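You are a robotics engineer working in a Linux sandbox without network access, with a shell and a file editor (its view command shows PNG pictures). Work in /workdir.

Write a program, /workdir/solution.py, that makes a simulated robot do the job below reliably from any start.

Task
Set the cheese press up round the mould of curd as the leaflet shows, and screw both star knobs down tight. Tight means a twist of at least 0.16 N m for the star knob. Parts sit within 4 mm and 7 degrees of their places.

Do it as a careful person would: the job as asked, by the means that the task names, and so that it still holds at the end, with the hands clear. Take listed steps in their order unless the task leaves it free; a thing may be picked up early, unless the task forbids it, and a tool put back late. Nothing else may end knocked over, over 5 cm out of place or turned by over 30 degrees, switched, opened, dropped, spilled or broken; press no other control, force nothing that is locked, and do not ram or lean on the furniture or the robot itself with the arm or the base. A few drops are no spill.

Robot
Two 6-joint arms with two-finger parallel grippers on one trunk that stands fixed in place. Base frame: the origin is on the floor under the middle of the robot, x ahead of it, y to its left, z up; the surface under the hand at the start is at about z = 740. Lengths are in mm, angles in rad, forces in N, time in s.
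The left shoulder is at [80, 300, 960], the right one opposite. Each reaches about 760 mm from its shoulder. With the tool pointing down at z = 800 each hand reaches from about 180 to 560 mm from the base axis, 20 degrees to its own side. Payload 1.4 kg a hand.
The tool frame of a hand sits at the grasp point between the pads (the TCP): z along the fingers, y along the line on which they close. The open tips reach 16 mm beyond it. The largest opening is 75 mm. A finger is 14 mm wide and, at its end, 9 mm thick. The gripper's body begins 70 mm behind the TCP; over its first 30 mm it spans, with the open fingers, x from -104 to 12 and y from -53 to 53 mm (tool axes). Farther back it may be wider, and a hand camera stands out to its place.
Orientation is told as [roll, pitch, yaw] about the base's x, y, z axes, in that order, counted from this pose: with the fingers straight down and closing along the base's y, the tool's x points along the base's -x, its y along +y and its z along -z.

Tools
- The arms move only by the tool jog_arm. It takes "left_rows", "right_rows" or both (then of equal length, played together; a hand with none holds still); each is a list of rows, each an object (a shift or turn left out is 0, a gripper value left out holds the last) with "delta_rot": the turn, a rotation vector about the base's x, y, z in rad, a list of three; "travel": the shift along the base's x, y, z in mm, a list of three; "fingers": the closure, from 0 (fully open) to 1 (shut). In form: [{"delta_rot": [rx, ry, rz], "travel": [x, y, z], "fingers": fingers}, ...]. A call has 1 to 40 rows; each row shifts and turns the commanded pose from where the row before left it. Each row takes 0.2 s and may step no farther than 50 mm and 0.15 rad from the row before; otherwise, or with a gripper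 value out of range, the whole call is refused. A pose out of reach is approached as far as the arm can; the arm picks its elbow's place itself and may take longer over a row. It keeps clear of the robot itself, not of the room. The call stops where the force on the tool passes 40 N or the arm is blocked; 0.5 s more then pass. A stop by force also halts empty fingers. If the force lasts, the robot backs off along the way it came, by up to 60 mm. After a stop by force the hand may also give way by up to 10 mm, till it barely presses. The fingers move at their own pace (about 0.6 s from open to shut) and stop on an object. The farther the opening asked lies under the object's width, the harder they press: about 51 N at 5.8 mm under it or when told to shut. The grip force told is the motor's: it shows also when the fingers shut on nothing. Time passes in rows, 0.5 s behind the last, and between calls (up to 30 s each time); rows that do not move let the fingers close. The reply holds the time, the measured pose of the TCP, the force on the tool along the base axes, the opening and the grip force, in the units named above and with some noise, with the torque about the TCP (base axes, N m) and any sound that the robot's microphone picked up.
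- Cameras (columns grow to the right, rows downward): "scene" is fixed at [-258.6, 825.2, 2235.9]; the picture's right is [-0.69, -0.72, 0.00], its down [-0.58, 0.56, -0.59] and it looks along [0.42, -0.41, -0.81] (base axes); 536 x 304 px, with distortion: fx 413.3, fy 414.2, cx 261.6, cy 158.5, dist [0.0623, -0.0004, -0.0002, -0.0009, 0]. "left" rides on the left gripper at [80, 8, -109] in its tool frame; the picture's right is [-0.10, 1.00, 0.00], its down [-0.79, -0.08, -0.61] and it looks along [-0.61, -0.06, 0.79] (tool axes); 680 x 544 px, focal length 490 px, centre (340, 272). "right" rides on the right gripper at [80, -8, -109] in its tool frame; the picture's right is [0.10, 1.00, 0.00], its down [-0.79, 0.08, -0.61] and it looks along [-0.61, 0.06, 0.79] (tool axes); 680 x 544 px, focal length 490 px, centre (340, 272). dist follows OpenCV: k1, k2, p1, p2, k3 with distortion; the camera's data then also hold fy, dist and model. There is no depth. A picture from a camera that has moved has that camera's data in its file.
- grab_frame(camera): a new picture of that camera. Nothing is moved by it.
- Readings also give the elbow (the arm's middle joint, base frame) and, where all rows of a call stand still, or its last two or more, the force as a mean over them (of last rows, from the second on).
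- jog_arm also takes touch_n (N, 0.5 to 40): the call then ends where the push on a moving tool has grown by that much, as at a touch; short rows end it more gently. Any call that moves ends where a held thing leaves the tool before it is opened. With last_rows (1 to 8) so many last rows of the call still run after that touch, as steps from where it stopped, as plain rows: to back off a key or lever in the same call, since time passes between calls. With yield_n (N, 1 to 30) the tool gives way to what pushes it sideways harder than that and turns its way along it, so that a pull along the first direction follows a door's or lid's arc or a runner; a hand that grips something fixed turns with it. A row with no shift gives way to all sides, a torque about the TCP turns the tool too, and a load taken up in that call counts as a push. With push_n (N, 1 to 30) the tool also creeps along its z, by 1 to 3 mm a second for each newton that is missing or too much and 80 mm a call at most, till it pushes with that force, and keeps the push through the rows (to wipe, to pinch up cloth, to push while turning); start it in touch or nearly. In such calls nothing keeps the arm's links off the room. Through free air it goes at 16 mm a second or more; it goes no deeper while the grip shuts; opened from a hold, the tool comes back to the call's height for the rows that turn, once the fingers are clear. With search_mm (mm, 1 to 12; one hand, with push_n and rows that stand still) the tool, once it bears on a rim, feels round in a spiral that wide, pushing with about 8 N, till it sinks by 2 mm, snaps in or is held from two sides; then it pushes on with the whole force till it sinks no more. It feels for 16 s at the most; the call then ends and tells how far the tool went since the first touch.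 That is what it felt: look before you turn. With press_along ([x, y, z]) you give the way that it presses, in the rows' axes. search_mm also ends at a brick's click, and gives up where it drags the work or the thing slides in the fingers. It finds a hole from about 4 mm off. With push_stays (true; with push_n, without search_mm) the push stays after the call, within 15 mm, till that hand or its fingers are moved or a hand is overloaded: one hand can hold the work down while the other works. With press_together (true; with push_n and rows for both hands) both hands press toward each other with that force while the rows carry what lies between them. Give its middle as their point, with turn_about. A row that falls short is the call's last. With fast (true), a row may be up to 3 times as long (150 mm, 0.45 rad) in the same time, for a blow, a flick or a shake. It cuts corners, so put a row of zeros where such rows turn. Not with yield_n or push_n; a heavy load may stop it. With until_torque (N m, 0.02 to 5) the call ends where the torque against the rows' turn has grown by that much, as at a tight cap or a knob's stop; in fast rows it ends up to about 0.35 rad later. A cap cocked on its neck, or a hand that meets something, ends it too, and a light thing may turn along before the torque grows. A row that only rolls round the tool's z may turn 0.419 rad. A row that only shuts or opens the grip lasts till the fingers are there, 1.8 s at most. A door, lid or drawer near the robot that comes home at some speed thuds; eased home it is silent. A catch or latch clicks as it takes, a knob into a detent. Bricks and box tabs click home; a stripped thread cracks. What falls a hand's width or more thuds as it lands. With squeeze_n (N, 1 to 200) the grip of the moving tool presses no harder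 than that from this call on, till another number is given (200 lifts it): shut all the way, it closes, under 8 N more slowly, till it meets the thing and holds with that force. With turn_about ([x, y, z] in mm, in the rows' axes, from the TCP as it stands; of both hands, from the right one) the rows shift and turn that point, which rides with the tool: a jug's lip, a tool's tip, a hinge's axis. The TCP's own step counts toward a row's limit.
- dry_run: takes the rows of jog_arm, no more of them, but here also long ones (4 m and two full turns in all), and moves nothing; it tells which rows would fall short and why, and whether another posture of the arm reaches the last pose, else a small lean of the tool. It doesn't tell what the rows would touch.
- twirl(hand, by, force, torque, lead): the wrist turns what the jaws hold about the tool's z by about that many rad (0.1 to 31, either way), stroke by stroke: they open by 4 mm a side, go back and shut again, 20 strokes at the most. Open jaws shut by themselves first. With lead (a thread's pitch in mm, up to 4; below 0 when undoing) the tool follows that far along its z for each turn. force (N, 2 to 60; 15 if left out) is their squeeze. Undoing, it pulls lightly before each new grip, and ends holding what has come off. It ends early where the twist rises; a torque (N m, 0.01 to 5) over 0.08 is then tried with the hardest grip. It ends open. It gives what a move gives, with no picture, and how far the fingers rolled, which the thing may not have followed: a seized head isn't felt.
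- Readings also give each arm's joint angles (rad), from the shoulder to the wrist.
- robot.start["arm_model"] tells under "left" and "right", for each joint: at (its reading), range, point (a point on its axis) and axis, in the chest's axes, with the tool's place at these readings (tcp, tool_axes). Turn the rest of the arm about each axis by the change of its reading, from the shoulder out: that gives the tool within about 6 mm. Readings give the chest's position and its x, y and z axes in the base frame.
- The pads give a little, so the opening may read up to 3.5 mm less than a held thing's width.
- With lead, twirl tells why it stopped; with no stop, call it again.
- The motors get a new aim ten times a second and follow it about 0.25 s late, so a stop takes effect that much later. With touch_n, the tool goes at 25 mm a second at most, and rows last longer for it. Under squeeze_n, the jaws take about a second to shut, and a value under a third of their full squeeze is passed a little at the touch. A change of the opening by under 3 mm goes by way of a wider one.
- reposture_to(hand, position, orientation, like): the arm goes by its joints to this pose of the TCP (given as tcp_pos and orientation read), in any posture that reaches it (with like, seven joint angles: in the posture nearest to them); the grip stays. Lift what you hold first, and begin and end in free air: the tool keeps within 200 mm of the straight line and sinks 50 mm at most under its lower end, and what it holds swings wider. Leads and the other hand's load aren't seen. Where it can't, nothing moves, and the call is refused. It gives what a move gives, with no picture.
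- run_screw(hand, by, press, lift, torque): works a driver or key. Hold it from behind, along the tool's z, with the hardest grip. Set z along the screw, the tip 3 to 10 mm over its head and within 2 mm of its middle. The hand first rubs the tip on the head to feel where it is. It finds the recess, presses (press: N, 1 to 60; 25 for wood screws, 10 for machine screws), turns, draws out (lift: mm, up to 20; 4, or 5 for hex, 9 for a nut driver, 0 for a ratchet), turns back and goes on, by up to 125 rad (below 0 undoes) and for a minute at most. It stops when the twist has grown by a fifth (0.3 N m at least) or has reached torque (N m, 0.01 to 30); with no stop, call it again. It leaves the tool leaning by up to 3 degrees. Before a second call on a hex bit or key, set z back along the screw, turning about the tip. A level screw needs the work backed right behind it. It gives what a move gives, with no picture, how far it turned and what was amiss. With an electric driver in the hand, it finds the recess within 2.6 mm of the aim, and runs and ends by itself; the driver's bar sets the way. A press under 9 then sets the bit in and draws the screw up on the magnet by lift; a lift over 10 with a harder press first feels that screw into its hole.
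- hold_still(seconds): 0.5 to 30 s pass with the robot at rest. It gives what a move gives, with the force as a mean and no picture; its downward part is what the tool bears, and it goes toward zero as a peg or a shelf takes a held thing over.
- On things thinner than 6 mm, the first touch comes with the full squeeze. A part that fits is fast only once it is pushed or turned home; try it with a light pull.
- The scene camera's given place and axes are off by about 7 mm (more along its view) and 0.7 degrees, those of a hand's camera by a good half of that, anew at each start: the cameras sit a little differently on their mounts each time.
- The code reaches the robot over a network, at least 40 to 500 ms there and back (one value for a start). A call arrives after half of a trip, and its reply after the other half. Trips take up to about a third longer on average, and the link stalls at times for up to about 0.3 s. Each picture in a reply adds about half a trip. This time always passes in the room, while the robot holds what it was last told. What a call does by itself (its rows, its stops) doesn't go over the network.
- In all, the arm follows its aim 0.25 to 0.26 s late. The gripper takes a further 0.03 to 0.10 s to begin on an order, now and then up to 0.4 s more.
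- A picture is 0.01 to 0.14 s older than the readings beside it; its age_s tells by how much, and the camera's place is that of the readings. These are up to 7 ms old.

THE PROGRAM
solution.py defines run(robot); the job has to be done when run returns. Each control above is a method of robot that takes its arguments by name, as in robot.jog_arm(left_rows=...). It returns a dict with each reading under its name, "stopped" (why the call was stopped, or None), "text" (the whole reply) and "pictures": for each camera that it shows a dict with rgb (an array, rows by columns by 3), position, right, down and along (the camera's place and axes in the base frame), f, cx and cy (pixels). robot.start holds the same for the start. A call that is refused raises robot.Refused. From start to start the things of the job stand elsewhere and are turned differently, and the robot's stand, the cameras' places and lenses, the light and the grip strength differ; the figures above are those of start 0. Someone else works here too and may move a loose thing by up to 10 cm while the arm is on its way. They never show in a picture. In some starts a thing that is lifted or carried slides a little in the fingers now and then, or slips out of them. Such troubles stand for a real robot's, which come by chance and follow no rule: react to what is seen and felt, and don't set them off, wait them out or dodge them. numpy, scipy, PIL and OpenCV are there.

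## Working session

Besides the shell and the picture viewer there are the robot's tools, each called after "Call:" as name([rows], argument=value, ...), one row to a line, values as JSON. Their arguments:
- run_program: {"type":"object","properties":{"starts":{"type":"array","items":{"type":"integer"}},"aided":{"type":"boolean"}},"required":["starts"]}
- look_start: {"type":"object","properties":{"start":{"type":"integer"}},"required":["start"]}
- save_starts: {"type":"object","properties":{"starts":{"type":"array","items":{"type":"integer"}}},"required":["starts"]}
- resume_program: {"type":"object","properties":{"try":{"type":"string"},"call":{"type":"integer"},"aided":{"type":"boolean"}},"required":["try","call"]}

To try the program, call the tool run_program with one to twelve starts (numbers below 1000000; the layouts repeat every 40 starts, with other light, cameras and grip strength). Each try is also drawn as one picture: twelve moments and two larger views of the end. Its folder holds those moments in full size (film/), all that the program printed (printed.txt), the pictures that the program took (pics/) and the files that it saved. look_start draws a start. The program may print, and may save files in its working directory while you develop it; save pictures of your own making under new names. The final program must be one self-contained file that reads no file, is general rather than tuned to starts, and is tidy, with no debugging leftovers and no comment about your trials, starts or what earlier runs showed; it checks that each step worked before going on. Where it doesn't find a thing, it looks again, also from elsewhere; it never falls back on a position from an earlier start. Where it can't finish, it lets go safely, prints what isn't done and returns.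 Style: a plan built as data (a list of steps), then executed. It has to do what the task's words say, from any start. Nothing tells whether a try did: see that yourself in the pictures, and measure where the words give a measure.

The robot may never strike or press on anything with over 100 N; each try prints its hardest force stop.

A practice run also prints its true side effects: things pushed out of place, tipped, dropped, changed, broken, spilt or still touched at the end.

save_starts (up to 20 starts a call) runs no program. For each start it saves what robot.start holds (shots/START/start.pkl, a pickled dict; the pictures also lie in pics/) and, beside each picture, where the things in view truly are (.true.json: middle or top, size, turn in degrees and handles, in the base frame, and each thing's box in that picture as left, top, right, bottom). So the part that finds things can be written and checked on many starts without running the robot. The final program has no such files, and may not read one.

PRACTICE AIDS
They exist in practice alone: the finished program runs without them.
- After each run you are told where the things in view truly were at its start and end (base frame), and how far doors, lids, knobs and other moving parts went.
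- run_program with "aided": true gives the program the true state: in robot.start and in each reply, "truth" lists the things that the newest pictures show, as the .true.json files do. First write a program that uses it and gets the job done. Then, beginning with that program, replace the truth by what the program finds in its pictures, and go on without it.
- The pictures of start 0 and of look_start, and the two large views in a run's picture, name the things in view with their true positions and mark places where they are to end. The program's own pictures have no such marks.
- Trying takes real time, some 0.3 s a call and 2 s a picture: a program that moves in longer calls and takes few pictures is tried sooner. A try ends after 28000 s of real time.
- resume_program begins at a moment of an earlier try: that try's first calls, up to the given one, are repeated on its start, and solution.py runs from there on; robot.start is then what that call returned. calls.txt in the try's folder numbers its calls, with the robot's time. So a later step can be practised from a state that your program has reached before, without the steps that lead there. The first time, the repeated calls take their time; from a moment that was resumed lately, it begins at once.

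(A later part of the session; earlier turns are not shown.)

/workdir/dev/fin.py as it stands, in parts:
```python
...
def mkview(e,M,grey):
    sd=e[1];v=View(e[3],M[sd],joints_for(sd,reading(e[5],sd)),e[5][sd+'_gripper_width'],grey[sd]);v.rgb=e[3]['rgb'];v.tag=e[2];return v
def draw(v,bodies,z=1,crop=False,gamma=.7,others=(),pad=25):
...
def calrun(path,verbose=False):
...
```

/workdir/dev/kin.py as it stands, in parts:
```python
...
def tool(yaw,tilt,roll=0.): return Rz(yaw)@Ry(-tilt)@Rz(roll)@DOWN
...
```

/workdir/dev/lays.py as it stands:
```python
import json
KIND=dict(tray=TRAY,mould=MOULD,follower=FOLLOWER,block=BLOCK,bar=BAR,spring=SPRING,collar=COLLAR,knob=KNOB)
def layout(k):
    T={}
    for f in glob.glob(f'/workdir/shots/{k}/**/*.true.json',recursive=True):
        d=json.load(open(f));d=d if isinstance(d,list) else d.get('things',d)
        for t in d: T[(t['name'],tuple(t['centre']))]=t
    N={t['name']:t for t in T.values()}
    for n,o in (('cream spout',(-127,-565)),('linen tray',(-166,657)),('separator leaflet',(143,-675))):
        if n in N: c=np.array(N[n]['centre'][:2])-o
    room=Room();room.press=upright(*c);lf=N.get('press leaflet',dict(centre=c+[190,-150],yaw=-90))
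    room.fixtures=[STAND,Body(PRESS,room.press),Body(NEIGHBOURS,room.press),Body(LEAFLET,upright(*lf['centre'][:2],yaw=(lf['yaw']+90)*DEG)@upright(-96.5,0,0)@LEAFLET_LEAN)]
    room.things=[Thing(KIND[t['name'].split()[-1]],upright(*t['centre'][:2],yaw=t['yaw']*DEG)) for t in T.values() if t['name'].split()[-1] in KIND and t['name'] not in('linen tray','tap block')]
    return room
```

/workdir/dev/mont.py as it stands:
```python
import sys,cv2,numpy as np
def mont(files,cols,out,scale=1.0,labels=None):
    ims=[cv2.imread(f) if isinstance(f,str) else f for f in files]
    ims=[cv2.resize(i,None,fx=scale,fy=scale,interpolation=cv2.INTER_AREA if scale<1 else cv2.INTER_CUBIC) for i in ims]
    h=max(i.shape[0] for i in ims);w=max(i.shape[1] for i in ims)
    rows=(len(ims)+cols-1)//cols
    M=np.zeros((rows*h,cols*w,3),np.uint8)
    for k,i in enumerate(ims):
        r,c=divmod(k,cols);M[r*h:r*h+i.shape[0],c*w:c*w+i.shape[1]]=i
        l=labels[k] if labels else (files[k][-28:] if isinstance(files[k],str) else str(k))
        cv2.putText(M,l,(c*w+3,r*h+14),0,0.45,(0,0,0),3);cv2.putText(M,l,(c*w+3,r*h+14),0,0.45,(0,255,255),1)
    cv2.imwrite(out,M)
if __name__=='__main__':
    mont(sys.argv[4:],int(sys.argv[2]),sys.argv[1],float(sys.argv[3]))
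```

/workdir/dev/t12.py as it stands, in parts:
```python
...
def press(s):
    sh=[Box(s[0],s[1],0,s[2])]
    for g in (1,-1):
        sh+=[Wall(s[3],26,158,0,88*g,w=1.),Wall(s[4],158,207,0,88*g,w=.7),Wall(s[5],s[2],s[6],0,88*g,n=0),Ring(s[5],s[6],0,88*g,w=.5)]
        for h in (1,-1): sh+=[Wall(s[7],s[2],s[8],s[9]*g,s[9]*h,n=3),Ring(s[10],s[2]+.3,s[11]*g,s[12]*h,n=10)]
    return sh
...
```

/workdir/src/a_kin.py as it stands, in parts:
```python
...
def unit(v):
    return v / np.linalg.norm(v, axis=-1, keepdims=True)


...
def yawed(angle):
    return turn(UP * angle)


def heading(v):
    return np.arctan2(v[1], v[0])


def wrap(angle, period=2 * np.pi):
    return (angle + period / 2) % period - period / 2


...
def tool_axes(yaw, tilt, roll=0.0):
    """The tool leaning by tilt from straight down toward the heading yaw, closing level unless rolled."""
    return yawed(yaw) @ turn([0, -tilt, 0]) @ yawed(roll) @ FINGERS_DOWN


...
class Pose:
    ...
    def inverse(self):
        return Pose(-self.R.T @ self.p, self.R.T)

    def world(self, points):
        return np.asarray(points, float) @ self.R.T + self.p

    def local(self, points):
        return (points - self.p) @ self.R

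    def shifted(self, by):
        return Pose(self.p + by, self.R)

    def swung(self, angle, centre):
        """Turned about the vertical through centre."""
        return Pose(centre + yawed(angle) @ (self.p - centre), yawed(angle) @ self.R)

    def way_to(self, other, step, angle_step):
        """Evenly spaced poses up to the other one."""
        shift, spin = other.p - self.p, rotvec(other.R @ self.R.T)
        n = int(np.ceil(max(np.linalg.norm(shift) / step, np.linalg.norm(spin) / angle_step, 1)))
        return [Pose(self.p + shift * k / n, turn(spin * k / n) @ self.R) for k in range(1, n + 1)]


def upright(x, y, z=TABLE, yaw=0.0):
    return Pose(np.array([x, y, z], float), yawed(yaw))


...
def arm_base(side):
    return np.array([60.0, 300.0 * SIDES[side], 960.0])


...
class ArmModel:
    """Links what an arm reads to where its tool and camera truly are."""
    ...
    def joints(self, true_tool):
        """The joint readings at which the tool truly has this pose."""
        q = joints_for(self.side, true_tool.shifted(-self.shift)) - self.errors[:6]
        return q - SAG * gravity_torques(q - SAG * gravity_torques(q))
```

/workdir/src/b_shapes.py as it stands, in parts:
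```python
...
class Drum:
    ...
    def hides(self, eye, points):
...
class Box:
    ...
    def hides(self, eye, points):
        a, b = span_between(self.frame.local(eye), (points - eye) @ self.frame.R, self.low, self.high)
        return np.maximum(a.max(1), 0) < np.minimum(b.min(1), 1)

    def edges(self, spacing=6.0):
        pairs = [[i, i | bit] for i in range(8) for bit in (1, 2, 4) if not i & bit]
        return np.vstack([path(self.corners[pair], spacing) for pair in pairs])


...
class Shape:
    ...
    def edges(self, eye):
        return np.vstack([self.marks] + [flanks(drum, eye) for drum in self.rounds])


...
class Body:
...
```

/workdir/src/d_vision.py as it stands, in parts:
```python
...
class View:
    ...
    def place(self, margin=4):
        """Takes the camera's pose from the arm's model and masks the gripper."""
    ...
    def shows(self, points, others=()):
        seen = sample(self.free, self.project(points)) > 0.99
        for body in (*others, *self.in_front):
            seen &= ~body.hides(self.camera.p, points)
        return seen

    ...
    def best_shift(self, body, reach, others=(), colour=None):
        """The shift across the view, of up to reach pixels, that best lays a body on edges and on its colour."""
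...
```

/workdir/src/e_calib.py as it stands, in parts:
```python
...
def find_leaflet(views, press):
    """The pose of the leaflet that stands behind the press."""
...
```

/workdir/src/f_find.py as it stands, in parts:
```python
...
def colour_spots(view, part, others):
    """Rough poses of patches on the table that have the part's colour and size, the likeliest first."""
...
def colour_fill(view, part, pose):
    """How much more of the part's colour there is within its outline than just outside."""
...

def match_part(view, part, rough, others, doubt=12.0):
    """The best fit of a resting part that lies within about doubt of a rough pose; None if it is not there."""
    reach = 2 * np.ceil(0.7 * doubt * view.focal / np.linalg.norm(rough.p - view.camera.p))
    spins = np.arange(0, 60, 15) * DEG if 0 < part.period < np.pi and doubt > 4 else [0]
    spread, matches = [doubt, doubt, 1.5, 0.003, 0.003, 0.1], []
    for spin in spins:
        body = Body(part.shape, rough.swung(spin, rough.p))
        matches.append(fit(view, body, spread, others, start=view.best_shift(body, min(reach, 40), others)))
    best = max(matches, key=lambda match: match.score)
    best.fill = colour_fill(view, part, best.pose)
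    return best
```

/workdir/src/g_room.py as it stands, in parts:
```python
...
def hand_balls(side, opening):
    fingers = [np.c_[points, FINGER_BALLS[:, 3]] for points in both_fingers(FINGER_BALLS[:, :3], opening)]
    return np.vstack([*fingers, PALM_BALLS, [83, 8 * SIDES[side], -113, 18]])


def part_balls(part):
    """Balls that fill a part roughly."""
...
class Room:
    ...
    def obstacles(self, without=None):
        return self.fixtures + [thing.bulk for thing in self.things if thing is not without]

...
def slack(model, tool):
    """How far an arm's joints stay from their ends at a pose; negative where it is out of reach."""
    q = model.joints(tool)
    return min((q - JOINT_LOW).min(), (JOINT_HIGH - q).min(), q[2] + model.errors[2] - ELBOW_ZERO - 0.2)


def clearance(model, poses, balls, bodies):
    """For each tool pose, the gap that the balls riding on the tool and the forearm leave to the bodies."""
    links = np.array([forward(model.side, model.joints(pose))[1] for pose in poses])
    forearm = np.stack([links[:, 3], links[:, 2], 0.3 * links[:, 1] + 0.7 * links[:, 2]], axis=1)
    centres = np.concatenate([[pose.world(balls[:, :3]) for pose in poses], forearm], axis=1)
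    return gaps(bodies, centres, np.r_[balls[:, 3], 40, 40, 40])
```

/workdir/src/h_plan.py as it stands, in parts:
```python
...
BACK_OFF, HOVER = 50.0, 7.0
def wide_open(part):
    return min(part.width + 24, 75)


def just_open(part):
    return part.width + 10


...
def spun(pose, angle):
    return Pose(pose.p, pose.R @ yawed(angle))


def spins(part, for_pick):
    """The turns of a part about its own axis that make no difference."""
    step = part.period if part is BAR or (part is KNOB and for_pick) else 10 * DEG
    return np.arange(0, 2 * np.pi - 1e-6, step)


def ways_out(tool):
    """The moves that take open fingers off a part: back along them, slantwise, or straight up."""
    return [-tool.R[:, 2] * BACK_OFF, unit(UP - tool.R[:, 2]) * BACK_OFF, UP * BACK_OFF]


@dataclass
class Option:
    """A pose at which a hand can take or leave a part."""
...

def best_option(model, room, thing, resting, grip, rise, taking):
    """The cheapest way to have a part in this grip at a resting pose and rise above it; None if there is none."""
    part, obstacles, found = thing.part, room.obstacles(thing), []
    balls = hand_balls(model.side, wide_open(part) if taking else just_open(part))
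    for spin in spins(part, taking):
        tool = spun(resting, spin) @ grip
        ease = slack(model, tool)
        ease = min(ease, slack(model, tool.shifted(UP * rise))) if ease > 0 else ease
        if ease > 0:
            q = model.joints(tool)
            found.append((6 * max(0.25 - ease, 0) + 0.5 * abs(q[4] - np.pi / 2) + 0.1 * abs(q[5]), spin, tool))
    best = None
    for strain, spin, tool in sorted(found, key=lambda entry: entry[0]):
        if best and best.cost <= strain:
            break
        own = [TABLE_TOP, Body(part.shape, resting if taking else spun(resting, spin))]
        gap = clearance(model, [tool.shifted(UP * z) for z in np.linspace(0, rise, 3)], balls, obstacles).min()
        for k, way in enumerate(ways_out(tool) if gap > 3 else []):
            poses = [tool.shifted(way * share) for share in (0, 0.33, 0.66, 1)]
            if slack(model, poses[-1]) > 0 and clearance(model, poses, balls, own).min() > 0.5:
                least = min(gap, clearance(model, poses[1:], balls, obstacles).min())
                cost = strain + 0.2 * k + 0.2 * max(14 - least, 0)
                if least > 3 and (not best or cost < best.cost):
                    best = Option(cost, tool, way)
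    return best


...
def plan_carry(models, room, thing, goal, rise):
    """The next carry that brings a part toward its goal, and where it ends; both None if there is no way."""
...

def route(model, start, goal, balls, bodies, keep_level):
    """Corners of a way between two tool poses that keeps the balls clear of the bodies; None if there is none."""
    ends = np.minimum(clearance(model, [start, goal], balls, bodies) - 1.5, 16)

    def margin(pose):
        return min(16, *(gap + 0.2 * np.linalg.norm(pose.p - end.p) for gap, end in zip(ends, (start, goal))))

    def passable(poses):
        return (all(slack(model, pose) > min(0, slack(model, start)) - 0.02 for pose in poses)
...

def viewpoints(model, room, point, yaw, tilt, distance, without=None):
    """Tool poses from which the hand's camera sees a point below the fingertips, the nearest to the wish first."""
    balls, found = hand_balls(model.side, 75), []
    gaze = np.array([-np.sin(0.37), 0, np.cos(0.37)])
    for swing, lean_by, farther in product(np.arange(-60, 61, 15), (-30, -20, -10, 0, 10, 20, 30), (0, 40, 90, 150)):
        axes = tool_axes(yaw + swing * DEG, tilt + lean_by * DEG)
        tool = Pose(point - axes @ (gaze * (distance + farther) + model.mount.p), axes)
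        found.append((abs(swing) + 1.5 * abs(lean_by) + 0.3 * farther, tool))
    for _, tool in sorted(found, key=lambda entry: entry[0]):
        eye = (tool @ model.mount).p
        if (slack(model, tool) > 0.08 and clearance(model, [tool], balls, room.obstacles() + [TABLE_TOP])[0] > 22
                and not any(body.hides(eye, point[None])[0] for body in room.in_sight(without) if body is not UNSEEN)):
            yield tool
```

```bash
cd /workdir; python - <<'E'
p='src/h_plan.py';s=open(p).read()
old=s[s.index('def route('):s.index('def viewpoints')]
new='''def corners_round(model, end):
    """Poses above and behind one end of a way, turned as it is or facing away from the shoulder."""
    inward = unit((arm_base(model.side) - end.p) * [1, 1, 0])
    backs = [0 * UP] + [way * far for way in (inward, np.cross(UP, end.R[:, 1]), np.array([-1, 0, 0]))
                        for far in (70, 160)]
    facing = wrap(heading(-inward) - heading(end.R[:, 1]) + np.pi / 2)
    places = [end.shifted(UP * up + back) for up in (0, 50, 110, 180, 250) for back in backs]
    return places[1:] + [place.swung(facing, place.p) for place in places]


def route(model, start, goal, balls, bodies, keep_level):
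    """Corners of a way between two tool poses that keeps the balls clear of the bodies; None if there is none."""
    end_gaps = np.minimum(clearance(model, [start, goal], balls, bodies) - 1.5, 16)
    least_slack = min(0, slack(model, start), slack(model, goal)) - 0.02

    def passable(poses):
        margins = [min(16, *(gap + 0.1 * np.linalg.norm(pose.p - end.p) for gap, end in zip(end_gaps, (start, goal))))
                   for pose in poses]
        return (all(slack(model, pose) > least_slack for pose in poses)
                and all(clearance(model, poses, balls, bodies) > margins))

    if passable(start.way_to(goal, 10, 0.06)):
        return [goal]
    corners = corners_round(model, start) + corners_round(model, goal)
    if not keep_level:
        corners += [Pose(arm_base(model.side) + [280, -y * SIDES[model.side], 70], tool_axes(0, 30 * DEG))
                    for y in (0, 150)]
    nodes = [start, goal] + [corner for corner in corners if passable([corner])]
    places, axes = np.array([node.p for node in nodes]), np.array([node.R.ravel() for node in nodes])
    length = 25 + np.linalg.norm(places[:, None] - places, axis=2) + 80 * np.arccos(np.clip(axes @ axes.T - 1, -2, 2) / 2)
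    passed = set()
    for _ in range(1500):
        total, before = dijkstra(length, indices=1, return_predecessors=True)
        if not np.isfinite(total[0]):
            break
        way = [0]
        while way[-1] != 1:
            way.append(before[way[-1]])
        for a, b in zip(way, way[1:]):
            if (a, b) not in passed:
                poses = nodes[a].way_to(nodes[b], 10, 0.06)
                if not (passable(poses[len(poses) // 6::len(poses) // 3 + 1]) and passable(poses)):
                    length[a, b] = length[b, a] = 0
                    break
                passed.add((a, b))
        else:
            return [nodes[k] for k in way[1:]]
    return None


'''
s=s.replace(old,new);open(p,'w').write(s)
E
cat > dev/v4.py <<'E'
from fin import *
exec(open('dev/lays.py').read())
STEPS=[(TRAY,0,19.5,34),(MOULD,0,23.5,43)]
M={s:ArmModel(s,np.array([0,.473,1.623,1.049,1.57,0])) for s in SIDES}
def tell(p): return f"{p.p.round()} y{(heading(p.R[:,1])/DEG-90):.0f}"
for k in map(int,sys.argv[1:]):
    room=layout(k);out=[];t0=time.time()
    for part,y,seat,entry in STEPS:
        goal=room.press@upright(0,y,seat,np.pi/2 if part is BAR else 0);c=[t for t in room.things if t.part is part and not t.fitted]
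        if not c: continue
        th=max(c,key=lambda t:t.pose.p[1]);s=part.name.split()[-1][:4]
        for it in range(3):
            ca,end=plan_carry(M,room,th,goal,entry+HOVER-seat)
            if not ca: s+=' FAIL';break
            b=hand_balls(ca.side,part.width);pb=part_balls(part);b=np.vstack([b,np.c_[ca.grip.local(pb[:,:3]),pb[:,3]]]);t1=time.time()
            A,B=ca.take.tool.shifted(UP*25),ca.leave.tool.shifted(UP*(entry+HOVER-seat if end is goal else 20))
            r=route(M[ca.side],A,B,b,room.obstacles(th)+[TABLE_TOP],True)
            s+=f" {ca.side[0]}{np.arctan2(ca.grip.R[0,2],-ca.grip.R[2,2])/DEG:.0f}/{ca.cost:.1f} t{time.time()-t1:.0f} "+tell(A)+(' > '.join(['']+[tell(x) for x in r]) if r else ' NOROUTE '+tell(B));th.pose=ca.leave.tool@ca.grip.inverse()
            if end is goal:break
        th.pose=goal;th.fitted=True;out.append(s)
    print(k,room.press.p[:2],'\n   '.join(out),round(time.time()-t0),flush=True)
E
export OMP_NUM_THREADS=1; (timeout 250 python dev/v4.py 0 2 4 6 > dev/o1.txt 2>&1 &) ; timeout 250 python dev/v4.py 1 3 5 18 > dev/o2.txt 2>&1; sleep 10; cat dev/o1.txt dev/o2.txt
```

```text
0 [554.  95.] tray l0/1.5 t3 [490. 263. 789.] y1 > [420. 262. 789.] y1 > [425. 106. 855.] y-24 > [425. 106. 855.] y-100 > [495. 106. 805.] y-100
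   moul l47/0.4 t14 [705. 238. 839.] y-10 > [547. 265. 889.] y-10 > [389. 142. 914.] y-27 > [467.  97. 914.] y-30 > [528.  62. 864.] y-30 25
2 [454.  95.] tray l0/1.4 t7 [331. 361. 789.] y26 NOROUTE [474. 152. 805.] y-20
   moul l25/0.4 t9 [528. 304. 841.] y-4 > [368. 303. 891.] y-4 > [432. 128. 976.] y-90 > [496.  99. 866.] y-90 31
4 [454. -55.] tray r0/1.7 t3 [348. 121. 789.] y-44 NOROUTE [ 474. -112.  805.] y20
   moul l25/0.2 t5 [557.  51. 841.] y-30 > [496.  86. 951.] y-30 > [358.  85. 916.] y-46 > [343. -66. 916.] y-46 > [413. -66. 866.] y-70 25
1 [554.  -5.] tray l25/2.0 t1 [414. 157. 788.] y-19 > [426. -22. 854.] y-36 > [496. -22. 804.] y-70
   moul l47/0.3 t7 [677. 173. 839.] y-15 > [400.  69. 974.] y-36 > [523. -33. 864.] y-40 18
3 [454.  95.] tray l0/1.4 t6 [342. 375. 789.] y17 NOROUTE [474. 152. 805.] y-20
   moul l47/0.3 t7 [620. 211. 839.] y-8 > [620. 211. 949.] y-9 > [428.  62. 974.] y-30 > [428.  62. 864.] y-30 26
5 [454.  -5.] tray l0/1.5 t1 [322. 167. 789.] y-45 > [325.   6. 855.] y-41 > [325.   6. 855.] y-100 > [395.   6. 805.] y-100
   moul l25/0.2 t7 [529. 135. 841.] y-17 > [529. 135. 841.] y-19 > [463. 158. 891.] y-19 > [369. 135. 891.] y-19 > [343. -16. 916.] y-42 > [413. -16. 866.] y-70 25
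18 [554. -55.] tray l42/2.2 t1 [508. 104. 787.] y-32 > [399.   1. 853.] y-30 > [ 449. -104.  853.] y-30 > [ 519. -104.  803.] y-30
   moul l53/1.8 t9 [708.  92. 838.] y-32 > [548.  92. 888.] y-32 > [400.  20. 913.] y-40 > [469. -38. 913.] y-40 > [522. -83. 863.] y-40 17
```

```bash
cd /workdir; python - <<'E'
p='src/h_plan.py';s=open(p).read()
old=s[s.index('def best_option('):s.index('@dataclass\nclass Carry')]
new='''def with_load(balls, part, held):
    """The hand's balls and those of a part at its pose in the tool's frame."""
    load = part_balls(part)
    return np.vstack([balls, np.c_[held.world(load[:, :3]), load[:, 3]]])


def exit_gap(model, tool, balls, obstacles):
    """The gap on the best straight way from a pose into the open."""
    ways = [UP * 180] + [UP * 40 + 150 * way for way in (np.cross(UP, tool.R[:, 1]), np.array([-1, 0, 0]))]
    return max((clearance(model, tool.way_to(tool.shifted(way), 16, 1), balls, obstacles).min()
                for way in ways if slack(model, tool.shifted(way)) > 0), default=0)


def best_option(model, room, thing, resting, grip, rise, taking):
    """The cheapest way to have a part in this grip at a resting pose and rise above it; None if there is none."""
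    part, obstacles, found = thing.part, room.obstacles(thing), []
    balls = hand_balls(model.side, wide_open(part) if taking else just_open(part))
    for spin in spins(part, taking):
        tool = spun(resting, spin) @ grip
        ease = slack(model, tool)
        ease = min(ease, slack(model, tool.shifted(UP * rise))) if ease > 0 else ease
        if ease > 0:
            q = model.joints(tool)
            found.append((6 * max(0.25 - ease, 0) + 0.5 * abs(q[4] - np.pi / 2) + 0.1 * abs(q[5]), spin, tool))
    best = None
    for strain, spin, tool in sorted(found, key=lambda entry: entry[0]):
        if best and best.cost <= strain:
            break
        own = [TABLE_TOP, Body(part.shape, resting if taking else spun(resting, spin))]
        gap = clearance(model, [tool.shifted(UP * z) for z in np.linspace(0, rise, 3)], balls, obstacles).min()
        if gap > 3 and not taking:
            loaded = with_load(balls, part, grip.inverse())
            gap = min(gap, exit_gap(model, tool.shifted(UP * rise), loaded, obstacles))
        for k, way in enumerate(ways_out(tool) if gap > 3 else []):
            poses = [tool.shifted(way * share) for share in (0, 0.33, 0.66, 1)]
            if slack(model, poses[-1]) > 0 and clearance(model, poses, balls, own).min() > 0.5:
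                least = min(gap, clearance(model, poses[1:], balls, obstacles).min())
                cost = strain + 0.2 * k + 0.2 * max(14 - least, 0)
                if least > 3 and (not best or cost < best.cost):
                    best = Option(cost, tool, way)
    return best


'''
s=s.replace(old,new)
s=s.replace('''                    length[a, b] = length[b, a] = 0
''','''                    length[a, b] = length[b, a] = np.inf
                    length[[a, b]] += 8
''').replace("dijkstra(length, indices=1,","dijkstra(length.T, indices=1,")
s=s.replace('''    backs = [0 * UP] + [way * far for way in (inward, np.cross(UP, end.R[:, 1]), np.array([-1, 0, 0]))
                        for far in (70, 160)]''','''    backs = [0 * UP] + [way * far for way in (inward, np.cross(UP, end.R[:, 1]), np.array([-1, 0, 0]))
                        for far in (75, 150)]''').replace("(0, 50, 110, 180, 250)","(0, 40, 110, 180, 250)")
open(p,'w').write(s)
E
export OMP_NUM_THREADS=1; (timeout 250 python dev/v4.py 0 2 4 6 > dev/o1.txt 2>&1 &) ; timeout 250 python dev/v4.py 1 3 5 18 > dev/o2.txt 2>&1; sleep 10; cat dev/o1.txt dev/o2.txt
```

```text
0 [554.  95.] tray l0/1.5 t6 [490. 263. 789.] y1 > [415. 269. 829.] y-5 > [345. 106. 915.] y-100 > [495. 106. 805.] y-100
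   moul l47/0.4 t7 [705. 238. 839.] y-10 > [557. 264. 949.] y-10 > [398. 137. 974.] y-27 > [528.  62. 864.] y-30 24
2 [454.  95.] tray l0/1.6 t1 [324. 259. 789.] y-34 > [320. 106. 845.] y-30 > [320. 106. 845.] y-100 > [395. 106. 805.] y-100
   moul l25/0.5 t2 [557. 230. 841.] y46 NOROUTE [413.  84. 866.] y-70 18
4 [454. -55.] tray l15/1.8 t1 [354. 115. 789.] y-34 > [291.  57. 845.] y-90 > [319. -52. 845.] y-90 > [394. -52. 805.] y-90
   moul l25/0.2 t6 [557.  51. 841.] y-30 > [ 423.  118. 1091.] y-30 > [ 338.  -66. 1046.] y-70 > [413. -66. 866.] y-70 30
1 [554.  -5.] tray l25/2.0 t1 [414. 157. 788.] y-19 > [421. -22. 844.] y-36 > [496. -22. 804.] y-70
   moul l47/0.3 t7 [677. 173. 839.] y-15 > [530. 203. 949.] y-12 > [408.  63. 974.] y-36 > [523. -33. 864.] y-40 20
3 [454.  95.] tray l0/1.5 t2 [336. 263. 789.] y-23 > [265. 181. 805.] y-30 > [320. 106. 845.] y-100 > [395. 106. 805.] y-100
   moul l47/0.3 t3 [620. 211. 839.] y-8 > [620. 211. 949.] y-8 > [428.  62. 974.] y-30 > [428.  62. 864.] y-30 20
5 [454.  -5.] tray l0/1.5 t1 [322. 167. 789.] y-45 > [320.   6. 845.] y-41 > [320.   6. 845.] y-100 > [395.   6. 805.] y-100
   moul l25/0.2 t6 [529. 135. 841.] y-17 > [ 457.  157. 1091.] y-19 > [ 357.   34. 1046.] y-70 > [413. -16. 866.] y-70 29
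18 [554. -55.] tray l42/2.2 t2 [508. 104. 787.] y-32 > [407.  -5. 843.] y-41 > [ 444. -104.  843.] y-41 > [ 519. -104.  803.] y-30
   moul l53/1.8 t5 [708.  92. 838.] y-32 > [566. 138. 948.] y-32 > [407.  13. 973.] y-40 > [522. -83. 863.] y-40 17
```

```bash
cd /workdir; python - <<'E'
p='src/h_plan.py';s=open(p).read()
old=s[s.index('def corners_round('):s.index('def viewpoints')]
new='''def corners_round(model, end):
    """Poses above and behind one end of a way, turned as it is or facing away from the shoulder."""
    inward = unit((arm_base(model.side) - end.p) * [1, 1, 0])
    backs = [0 * UP] + [way * far for way in (np.cross(UP, end.R[:, 1]), np.array([-1, 0, 0])) for far in (75, 150)]
    facing = wrap(heading(-inward) - heading(end.R[:, 1]) + np.pi / 2)
    places = [end.shifted(UP * up + back) for up in (0, 40, 110, 180) for back in backs]
    return places[1:] + [place.swung(facing, place.p) for place in places]


def corners_between(start, goal, count):
    """Poses strewn round the way between two poses, leaning as these do."""
    chance, between = np.random.default_rng(count), start.way_to(goal, 10, 0.06)
    low, high = np.minimum(start.p, goal.p) - [220, 100, 0], np.maximum(start.p, goal.p) + [30, 100, 240]
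    return [Pose(chance.uniform(low, high), yawed(chance.uniform(-0.8, 0.8)) @ between[k].R)
            for k in chance.integers(len(between), size=count)]


def shortest_way(nodes, passable):
    """The nodes on a short way from the first to the second; steps are only tested when a way needs them."""
    places, axes = np.array([node.p for node in nodes]), np.array([node.R.ravel() for node in nodes])
    angles = np.arccos(np.clip((axes @ axes.T - 1) / 2, -1, 1))
    length, passed = 25 + np.linalg.norm(places[:, None] - places, axis=2) + 80 * angles, set()
    for _ in range(600):
        total, before = dijkstra(length.T, indices=1, return_predecessors=True)
        if not np.isfinite(total[0]):
            break
        way = [0]
        while way[-1] != 1:
            way.append(before[way[-1]])
        for a, b in zip(way, way[1:]):
            poses = [] if (a, b) in passed else nodes[a].way_to(nodes[b], 10, 0.06)
            if poses and not (passable(poses[len(poses) // 6::len(poses) // 3 + 1]) and passable(poses)):
                length[a, b] = length[b, a] = np.inf
                length[[a, b]] += 8
                break
            passed.add((a, b))
        else:
            return [nodes[k] for k in way[1:]]
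    return None


def route(model, start, goal, balls, bodies):
    """Corners of a way between two tool poses that keeps the balls clear of the bodies; None if there is none."""
    end_gaps = np.minimum(clearance(model, [start, goal], balls, bodies) - 1.5, 16)
    least_slack = min(0, slack(model, start), slack(model, goal)) - 0.02

    def passable(poses):
        margins = [min(16, *(gap + 0.1 * np.linalg.norm(pose.p - end.p) for gap, end in zip(end_gaps, (start, goal))))
                   for pose in poses]
        return (all(slack(model, pose) > least_slack for pose in poses)
                and all(clearance(model, poses, balls, bodies) > margins))

    if passable(start.way_to(goal, 10, 0.06)):
        return [goal]
    for count in (60, 400):
        corners = corners_round(model, start) + corners_round(model, goal) + corners_between(start, goal, count)
        way = shortest_way([start, goal] + [corner for corner in corners if passable([corner])], passable)
        if way:
            return way
    return None


'''
s=s.replace(old,new);open(p,'w').write(s)
E
sed -i 's/+\[TABLE_TOP\],True)/+[TABLE_TOP])/' dev/v4.py dev/u14.py
export OMP_NUM_THREADS=1; (timeout 250 python dev/v4.py 0 2 4 7 > dev/o1.txt 2>&1 &) ; timeout 250 python dev/v4.py 1 3 5 8 > dev/o2.txt 2>&1; sleep 10; cat dev/o1.txt dev/o2.txt
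```

```text
0 [554.  95.] tray l0/1.5 t4 [490. 263. 789.] y1 > [415. 263. 899.] y-5 > [407. 132. 951.] y-104 > [495. 106. 805.] y-100
   moul l47/0.4 t3 [705. 238. 839.] y-10 > [652. 152. 994.] y-33 > [528.  62. 974.] y-30 > [528.  62. 864.] y-30 18
2 [454.  95.] tray l0/1.6 t1 [324. 259. 789.] y-34 > [320. 106. 845.] y-30 > [320. 106. 845.] y-100 > [395. 106. 805.] y-100
   moul l25/0.5 t2 [557. 230. 841.] y46 > [553. 172. 906.] y42 > [483. 120. 921.] y-43 > [413.  84. 866.] y-70 17
4 [454. -55.] tray l15/1.8 t1 [354. 115. 789.] y-34 > [244. -52. 845.] y-90 > [394. -52. 805.] y-90
   moul l25/0.2 t3 [557.  51. 841.] y-30 > [489. 133. 894.] y-48 > [362.  75. 906.] y-46 > [338. -66. 906.] y-46 > [413. -66. 866.] y-70 19
7 [ 504. -105.] tray r25/2.0 t1 [393. 144. 788.] y53 > [348.  84. 828.] y53 > [371. -88. 844.] y70 > [446. -88. 804.] y70
   moul l35/0.2 t2 [597.  69. 840.] y-24 > [ 359.  -33. 1045.] y-23 > [ 469. -128.  865.] y-50 13
1 [554.  -5.] tray l25/2.0 t0 [414. 157. 788.] y-19 > [421. -22. 844.] y-36 > [496. -22. 804.] y-70
   moul l47/0.3 t3 [677. 173. 839.] y-15 > [532. 212. 949.] y-15 > [408.  63. 974.] y-36 > [523. -33. 864.] y-40 16
3 [454.  95.] tray l0/1.5 t1 [336. 263. 789.] y-23 > [261. 263. 789.] y-23 > [320. 106. 845.] y-100 > [395. 106. 805.] y-100
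   moul l47/0.3 t2 [620. 211. 839.] y-8 > [620. 211. 949.] y-9 > [428.  62. 974.] y-33 > [428.  62. 864.] y-30 14
5 [454.  -5.] tray l0/1.5 t1 [322. 167. 789.] y-45 > [320.   6. 845.] y-41 > [320.   6. 845.] y-100 > [395.   6. 805.] y-100
   moul l25/0.2 t3 [529. 135. 841.] y-17 > [403. 205. 959.] y-57 > [293.  22. 919.] y-73 > [413. -16. 866.] y-70 18
8 [504.  -5.] tray l15/1.8 t1 [386. 169. 789.] y-21 > [369.  -2. 845.] y-38 > [369.  -2. 845.] y-90 > [444.  -2. 805.] y-90
   moul l42/0.2 t2 [645. 158. 840.] y-15 > [593.  65. 994.] y-42 > [473. -34. 975.] y-40 > [473. -34. 865.] y-40 12
```

```bash
cd /workdir; df -h . | tail -1; head -12 runs/007_start17/calls.txt | cut -c1-200; python - <<'E'
p='src/f_find.py';s=open(p).read()
old=s[s.index('def match_part('):]
new='''def share_in_sight(view, body, others):
    """How much of a body's outline is neither hidden by other things nor outside the picture."""
    points = body.pose.world(body.shape.edges(body.pose.local(view.camera.p))[:, :3])
    return view.shows(points[~body.hides(view.camera.p, points)], others).mean()


def match_part(view, part, rough, others, doubt=12.0):
    """The pose of a resting part that lies within about doubt of a rough one; None if it is not there."""
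    reach = min(2 * np.ceil(0.7 * doubt * view.focal / np.linalg.norm(rough.p - view.camera.p)), 40)
    spread, matches = [doubt, doubt, 1.5, 0.003, 0.003, 0.1], []
    for spin in np.arange(0, 60, 15) * DEG if 0 < part.period < np.pi and doubt > 4 else [0]:
        body = Body(part.shape, rough.swung(spin, rough.p))
        starts = (np.zeros(3), view.best_shift(body, reach, others, part.colour))
        matches += [fit(view, body, spread, others, start=start) for start in starts]
    best = max(matches, key=lambda match: match.score + 0.4 * colour_fill(view, part, match.pose))
    best.fill = colour_fill(view, part, best.pose)
    return best
'''
s=s.replace(old,new);open(p,'w').write(s)
E
cat > dev/v5.py <<'E'
from fin import *
PARTS=dict(tray=TRAY,mould=MOULD,follower=FOLLOWER,block=BLOCK,bar=BAR,spring=SPRING,collar=COLLAR,knob=KNOB)
R={k:[] for k in PARTS}
for st in map(int,sys.argv[1:]):
    L,P,M,grey,press,S=calrun(f'runs/007_start{st}/log.pkl')
    V=[s.view for s in S if s.of_press];[v.place() for v in V]
    others=[Body(PRESS,press),Body(LEAFLET,find_leaflet([V[1],V[6]],press))]
    t0=time.time();n=0
    for i,e in enumerate(P):
        if e[5][e[1]+'_gripper_width']<70: continue
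        v=mkview(e,M,grey);n+=1
        for k,part in PARTS.items():
            T=[np.array(t['centre'][:2]) for t in L[0][1] if t['name'].split()[-1]==k and t['name']!='linen tray'];hit=set()
            for sp in colour_spots(v,part,others)[:4]:
                hit|={j for j in range(len(T)) if np.linalg.norm(sp.p[:2]-T[j])<30}
                D=np.linalg.norm(sp.p-v.camera.p);sh=share_in_sight(v,Body(part.shape,sp),others)
                if D>560 or sh<.4: continue
                m=match_part(v,part,sp,others);d=[np.linalg.norm(m.pose.p[:2]-t) for t in T]
                R[k].append((min(d),m.score,m.fill,share_in_sight(v,Body(part.shape,m.pose),others),D,i))
            for j,t in enumerate(T):
                D=np.linalg.norm(np.r_[t,740]-v.camera.p)
                if j not in hit and D<560 and k!='bar' and share_in_sight(v,Body(part.shape,upright(*t)),others)>.7: R[k].append((-1,0,0,0,D,i))
    print('time/view',(time.time()-t0)/n)
for k,r in R.items():
    print(k,'TRUE',*[f"{d:.0f}/{s*100:.0f}/{f*100:.0f}/{n*100:.0f}" for d,s,f,n,D,i in r if 0<=d<6])
    print('   FALSE',*[f"({d:.0f} s{s:.2f} f{f:.2f} n{n:.1f} {D:.0f})" for d,s,f,n,D,i in r if d>=6 and(s>.4 or d<30)],'MISSED',[(i,round(D)) for d,s,f,n,D,i in r if d<0])
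E
export OMP_NUM_THREADS=1; (timeout 500 python dev/v5.py 17 > dev/o1.txt 2>&1 &) ; timeout 500 python dev/v5.py 23 > dev/o2.txt 2>&1; sleep 8; cat dev/o1.txt dev/o2.txt
```

```text
/dev/vda        252G  1.8G   80G   3% /
1 1.7 s jog_arm
2 3.4 s jog_arm
3 5.8 s jog_arm
4 6.1 s grab_frame
5 7.9 s jog_arm
6 8.2 s grab_frame
7 10.1 s jog_arm
8 10.4 s grab_frame
9 12.2 s jog_arm
10 12.5 s grab_frame
11 14.9 s jog_arm
12 17.3 s jog_arm
time/view 3.011547803878784
tray TRUE 3/93/98/83 2/89/99/87 3/59/94/100 6/46/92/50
   FALSE MISSED []
mould TRUE 1/79/60/95 5/44/17/93
   FALSE (12 s0.17 f0.70 n0.4 168) MISSED []
follower TRUE 1/53/83/90
   FALSE MISSED [(11, 360), (12, 239)]
block TRUE 3/89/84/88
   FALSE MISSED []
bar TRUE 1/80/90/62 2/70/90/57 2/75/89/65 2/74/83/100
   FALSE (27 s0.43 f0.83 n0.5 369) (12 s0.76 f0.94 n0.5 269) MISSED []
spring TRUE 1/92/93/100 1/90/92/100 4/71/85/100 1/76/86/100 2/79/81/100 1/92/91/100 2/93/92/100 3/76/82/100 1/72/83/100 4/76/77/100 0/76/79/100 5/73/86/100 2/67/88/100 2/58/86/100 2/45/94/73 3/57/81/100 2/54/83/100 1/65/81/100
   FALSE (7 s0.66 f0.82 n1.0 521) (16 s0.72 f0.51 n0.4 558) (12 s0.59 f0.71 n1.0 516) (6 s0.57 f0.86 n1.0 353) (15 s0.44 f0.66 n1.0 232) (17 s0.62 f0.71 n1.0 293) MISSED []
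collar TRUE 1/88/87/100 1/84/83/100 1/95/88/100 2/92/89/59 1/84/82/100 3/91/89/52 6/91/86/94 1/86/91/100 3/92/93/100 2/91/93/100
   FALSE (61 s0.46 f0.25 n1.0 419) (55 s0.48 f0.26 n1.0 430) (578 s0.41 f0.39 n1.0 377) (8 s0.85 f0.88 n0.6 367) MISSED []
knob TRUE 1/75/53/95 2/75/54/95 1/88/57/100 2/84/51/100 3/35/5/100 2/86/59/100 2/76/60/100 1/76/60/100 1/85/59/100 2/82/77/100 3/85/54/85 3/75/66/100 1/76/66/100 1/67/55/100 0/80/68/100 2/68/74/68 3/56/47/86 2/60/47/86 3/79/42/88
   FALSE (16 s0.24 f0.68 n0.9 384) (8 s0.55 f0.70 n0.7 345) (26 s0.18 f0.64 n0.5 272) (26 s0.15 f0.51 n1.0 180) MISSED [(6, 468), (8, 536)]
time/view 2.724652604052895
tray TRUE 3/89/98/70 1/84/100/62 1/76/95/100 4/47/90/43
   FALSE (11 s0.22 f0.70 n0.5 537) MISSED []
mould TRUE 3/69/45/56 2/78/23/94 2/75/72/82 3/71/59/87
   FALSE (8 s0.43 f0.10 n0.8 285) (21 s0.16 f0.38 n0.3 187) (22 s0.17 f0.53 n0.8 532) (7 s0.55 f0.56 n0.9 553) MISSED [(11, 261)]
follower TRUE 3/45/62/98
   FALSE (13 s0.22 f0.65 n0.4 429) MISSED [(9, 474), (11, 368)]
block TRUE 3/91/89/96 2/94/96/59 3/86/96/59
   FALSE MISSED []
bar TRUE 3/75/89/51 3/91/91/53 1/78/90/58 1/72/91/65
   FALSE (10 s0.55 f0.75 n1.0 459) (11 s0.49 f0.75 n0.8 317) MISSED []
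spring TRUE 6/67/80/100 2/64/82/100 3/72/91/100 4/66/76/100 4/73/77/100 2/69/78/100 4/71/79/100 2/75/83/100 5/68/84/100 2/83/98/100
   FALSE (27 s0.38 f0.30 n0.3 444) MISSED []
collar TRUE 2/90/80/100 4/87/78/100 3/88/79/100 3/85/73/100 3/87/73/100 4/95/50/100 5/85/86/45 4/87/83/93 1/88/92/100 2/81/82/100
   FALSE (551 s0.46 f0.37 n0.6 446) (548 s0.47 f0.33 n0.6 413) (262 s0.44 f0.34 n1.0 400) (230 s0.48 f0.58 n0.3 330) (433 s0.52 f0.18 n1.0 553) MISSED []
knob TRUE 3/74/69/100 2/79/67/100 2/74/49/54 3/79/65/100 3/80/64/100 3/83/87/100 3/76/78/100 2/83/84/100 4/84/73/100 3/75/55/100 3/57/54/100 4/66/51/100 1/81/42/77 3/71/42/76
   FALSE (7 s0.63 f0.64 n1.0 342) (6 s0.65 f0.63 n1.0 359) MISSED []
```

```bash
cd /workdir; cat > dev/v6.py <<'E'
from fin import *
PARTS=dict(mould=MOULD,follower=FOLLOWER,spring=SPRING,knob=KNOB,bar=BAR)
ims=[];lab=[]
for st in (17,23):
    L,P,M,grey,press,S=calrun(f'runs/007_start{st}/log.pkl')
    V=[s.view for s in S if s.of_press];[v.place() for v in V]
    others=[Body(PRESS,press),Body(LEAFLET,find_leaflet([V[1]],press))]
    for i,e in enumerate(P):
        if e[5][e[1]+'_gripper_width']<70: continue
        v=mkview(e,M,grey)
        for k,part in PARTS.items():
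            T=[upright(*t['centre'][:2],yaw=t['yaw']*DEG) for t in L[0][1] if t['name'].split()[-1]==k]
            sps=colour_spots(v,part,others)[:4]
            for t in T:
                D=np.linalg.norm(t.p-v.camera.p)
                if D>480 or share_in_sight(v,Body(part.shape,t),others)<.55: continue
                sp=[s for s in sps if np.linalg.norm(s.p-t.p)<30]
                m=match_part(v,part,sp[0],others) if sp else None
                if m is None or np.linalg.norm(m.pose.p-t.p)>7 or m.score<.5:
                    ims.append(draw(v,[Body(part.shape,m.pose if m else t)],crop=260));lab.append(f"{st}/{i} {k} "+(f"{np.linalg.norm(sp[0].p-t.p):.0f}>{np.linalg.norm(m.pose.p-t.p):.0f} s{m.score:.2f}" if m else 'miss'))
mont(ims,6,'dev/m1.png',1,lab)
E
OMP_NUM_THREADS=1 python dev/v6.py
```

```text
(no output)
```

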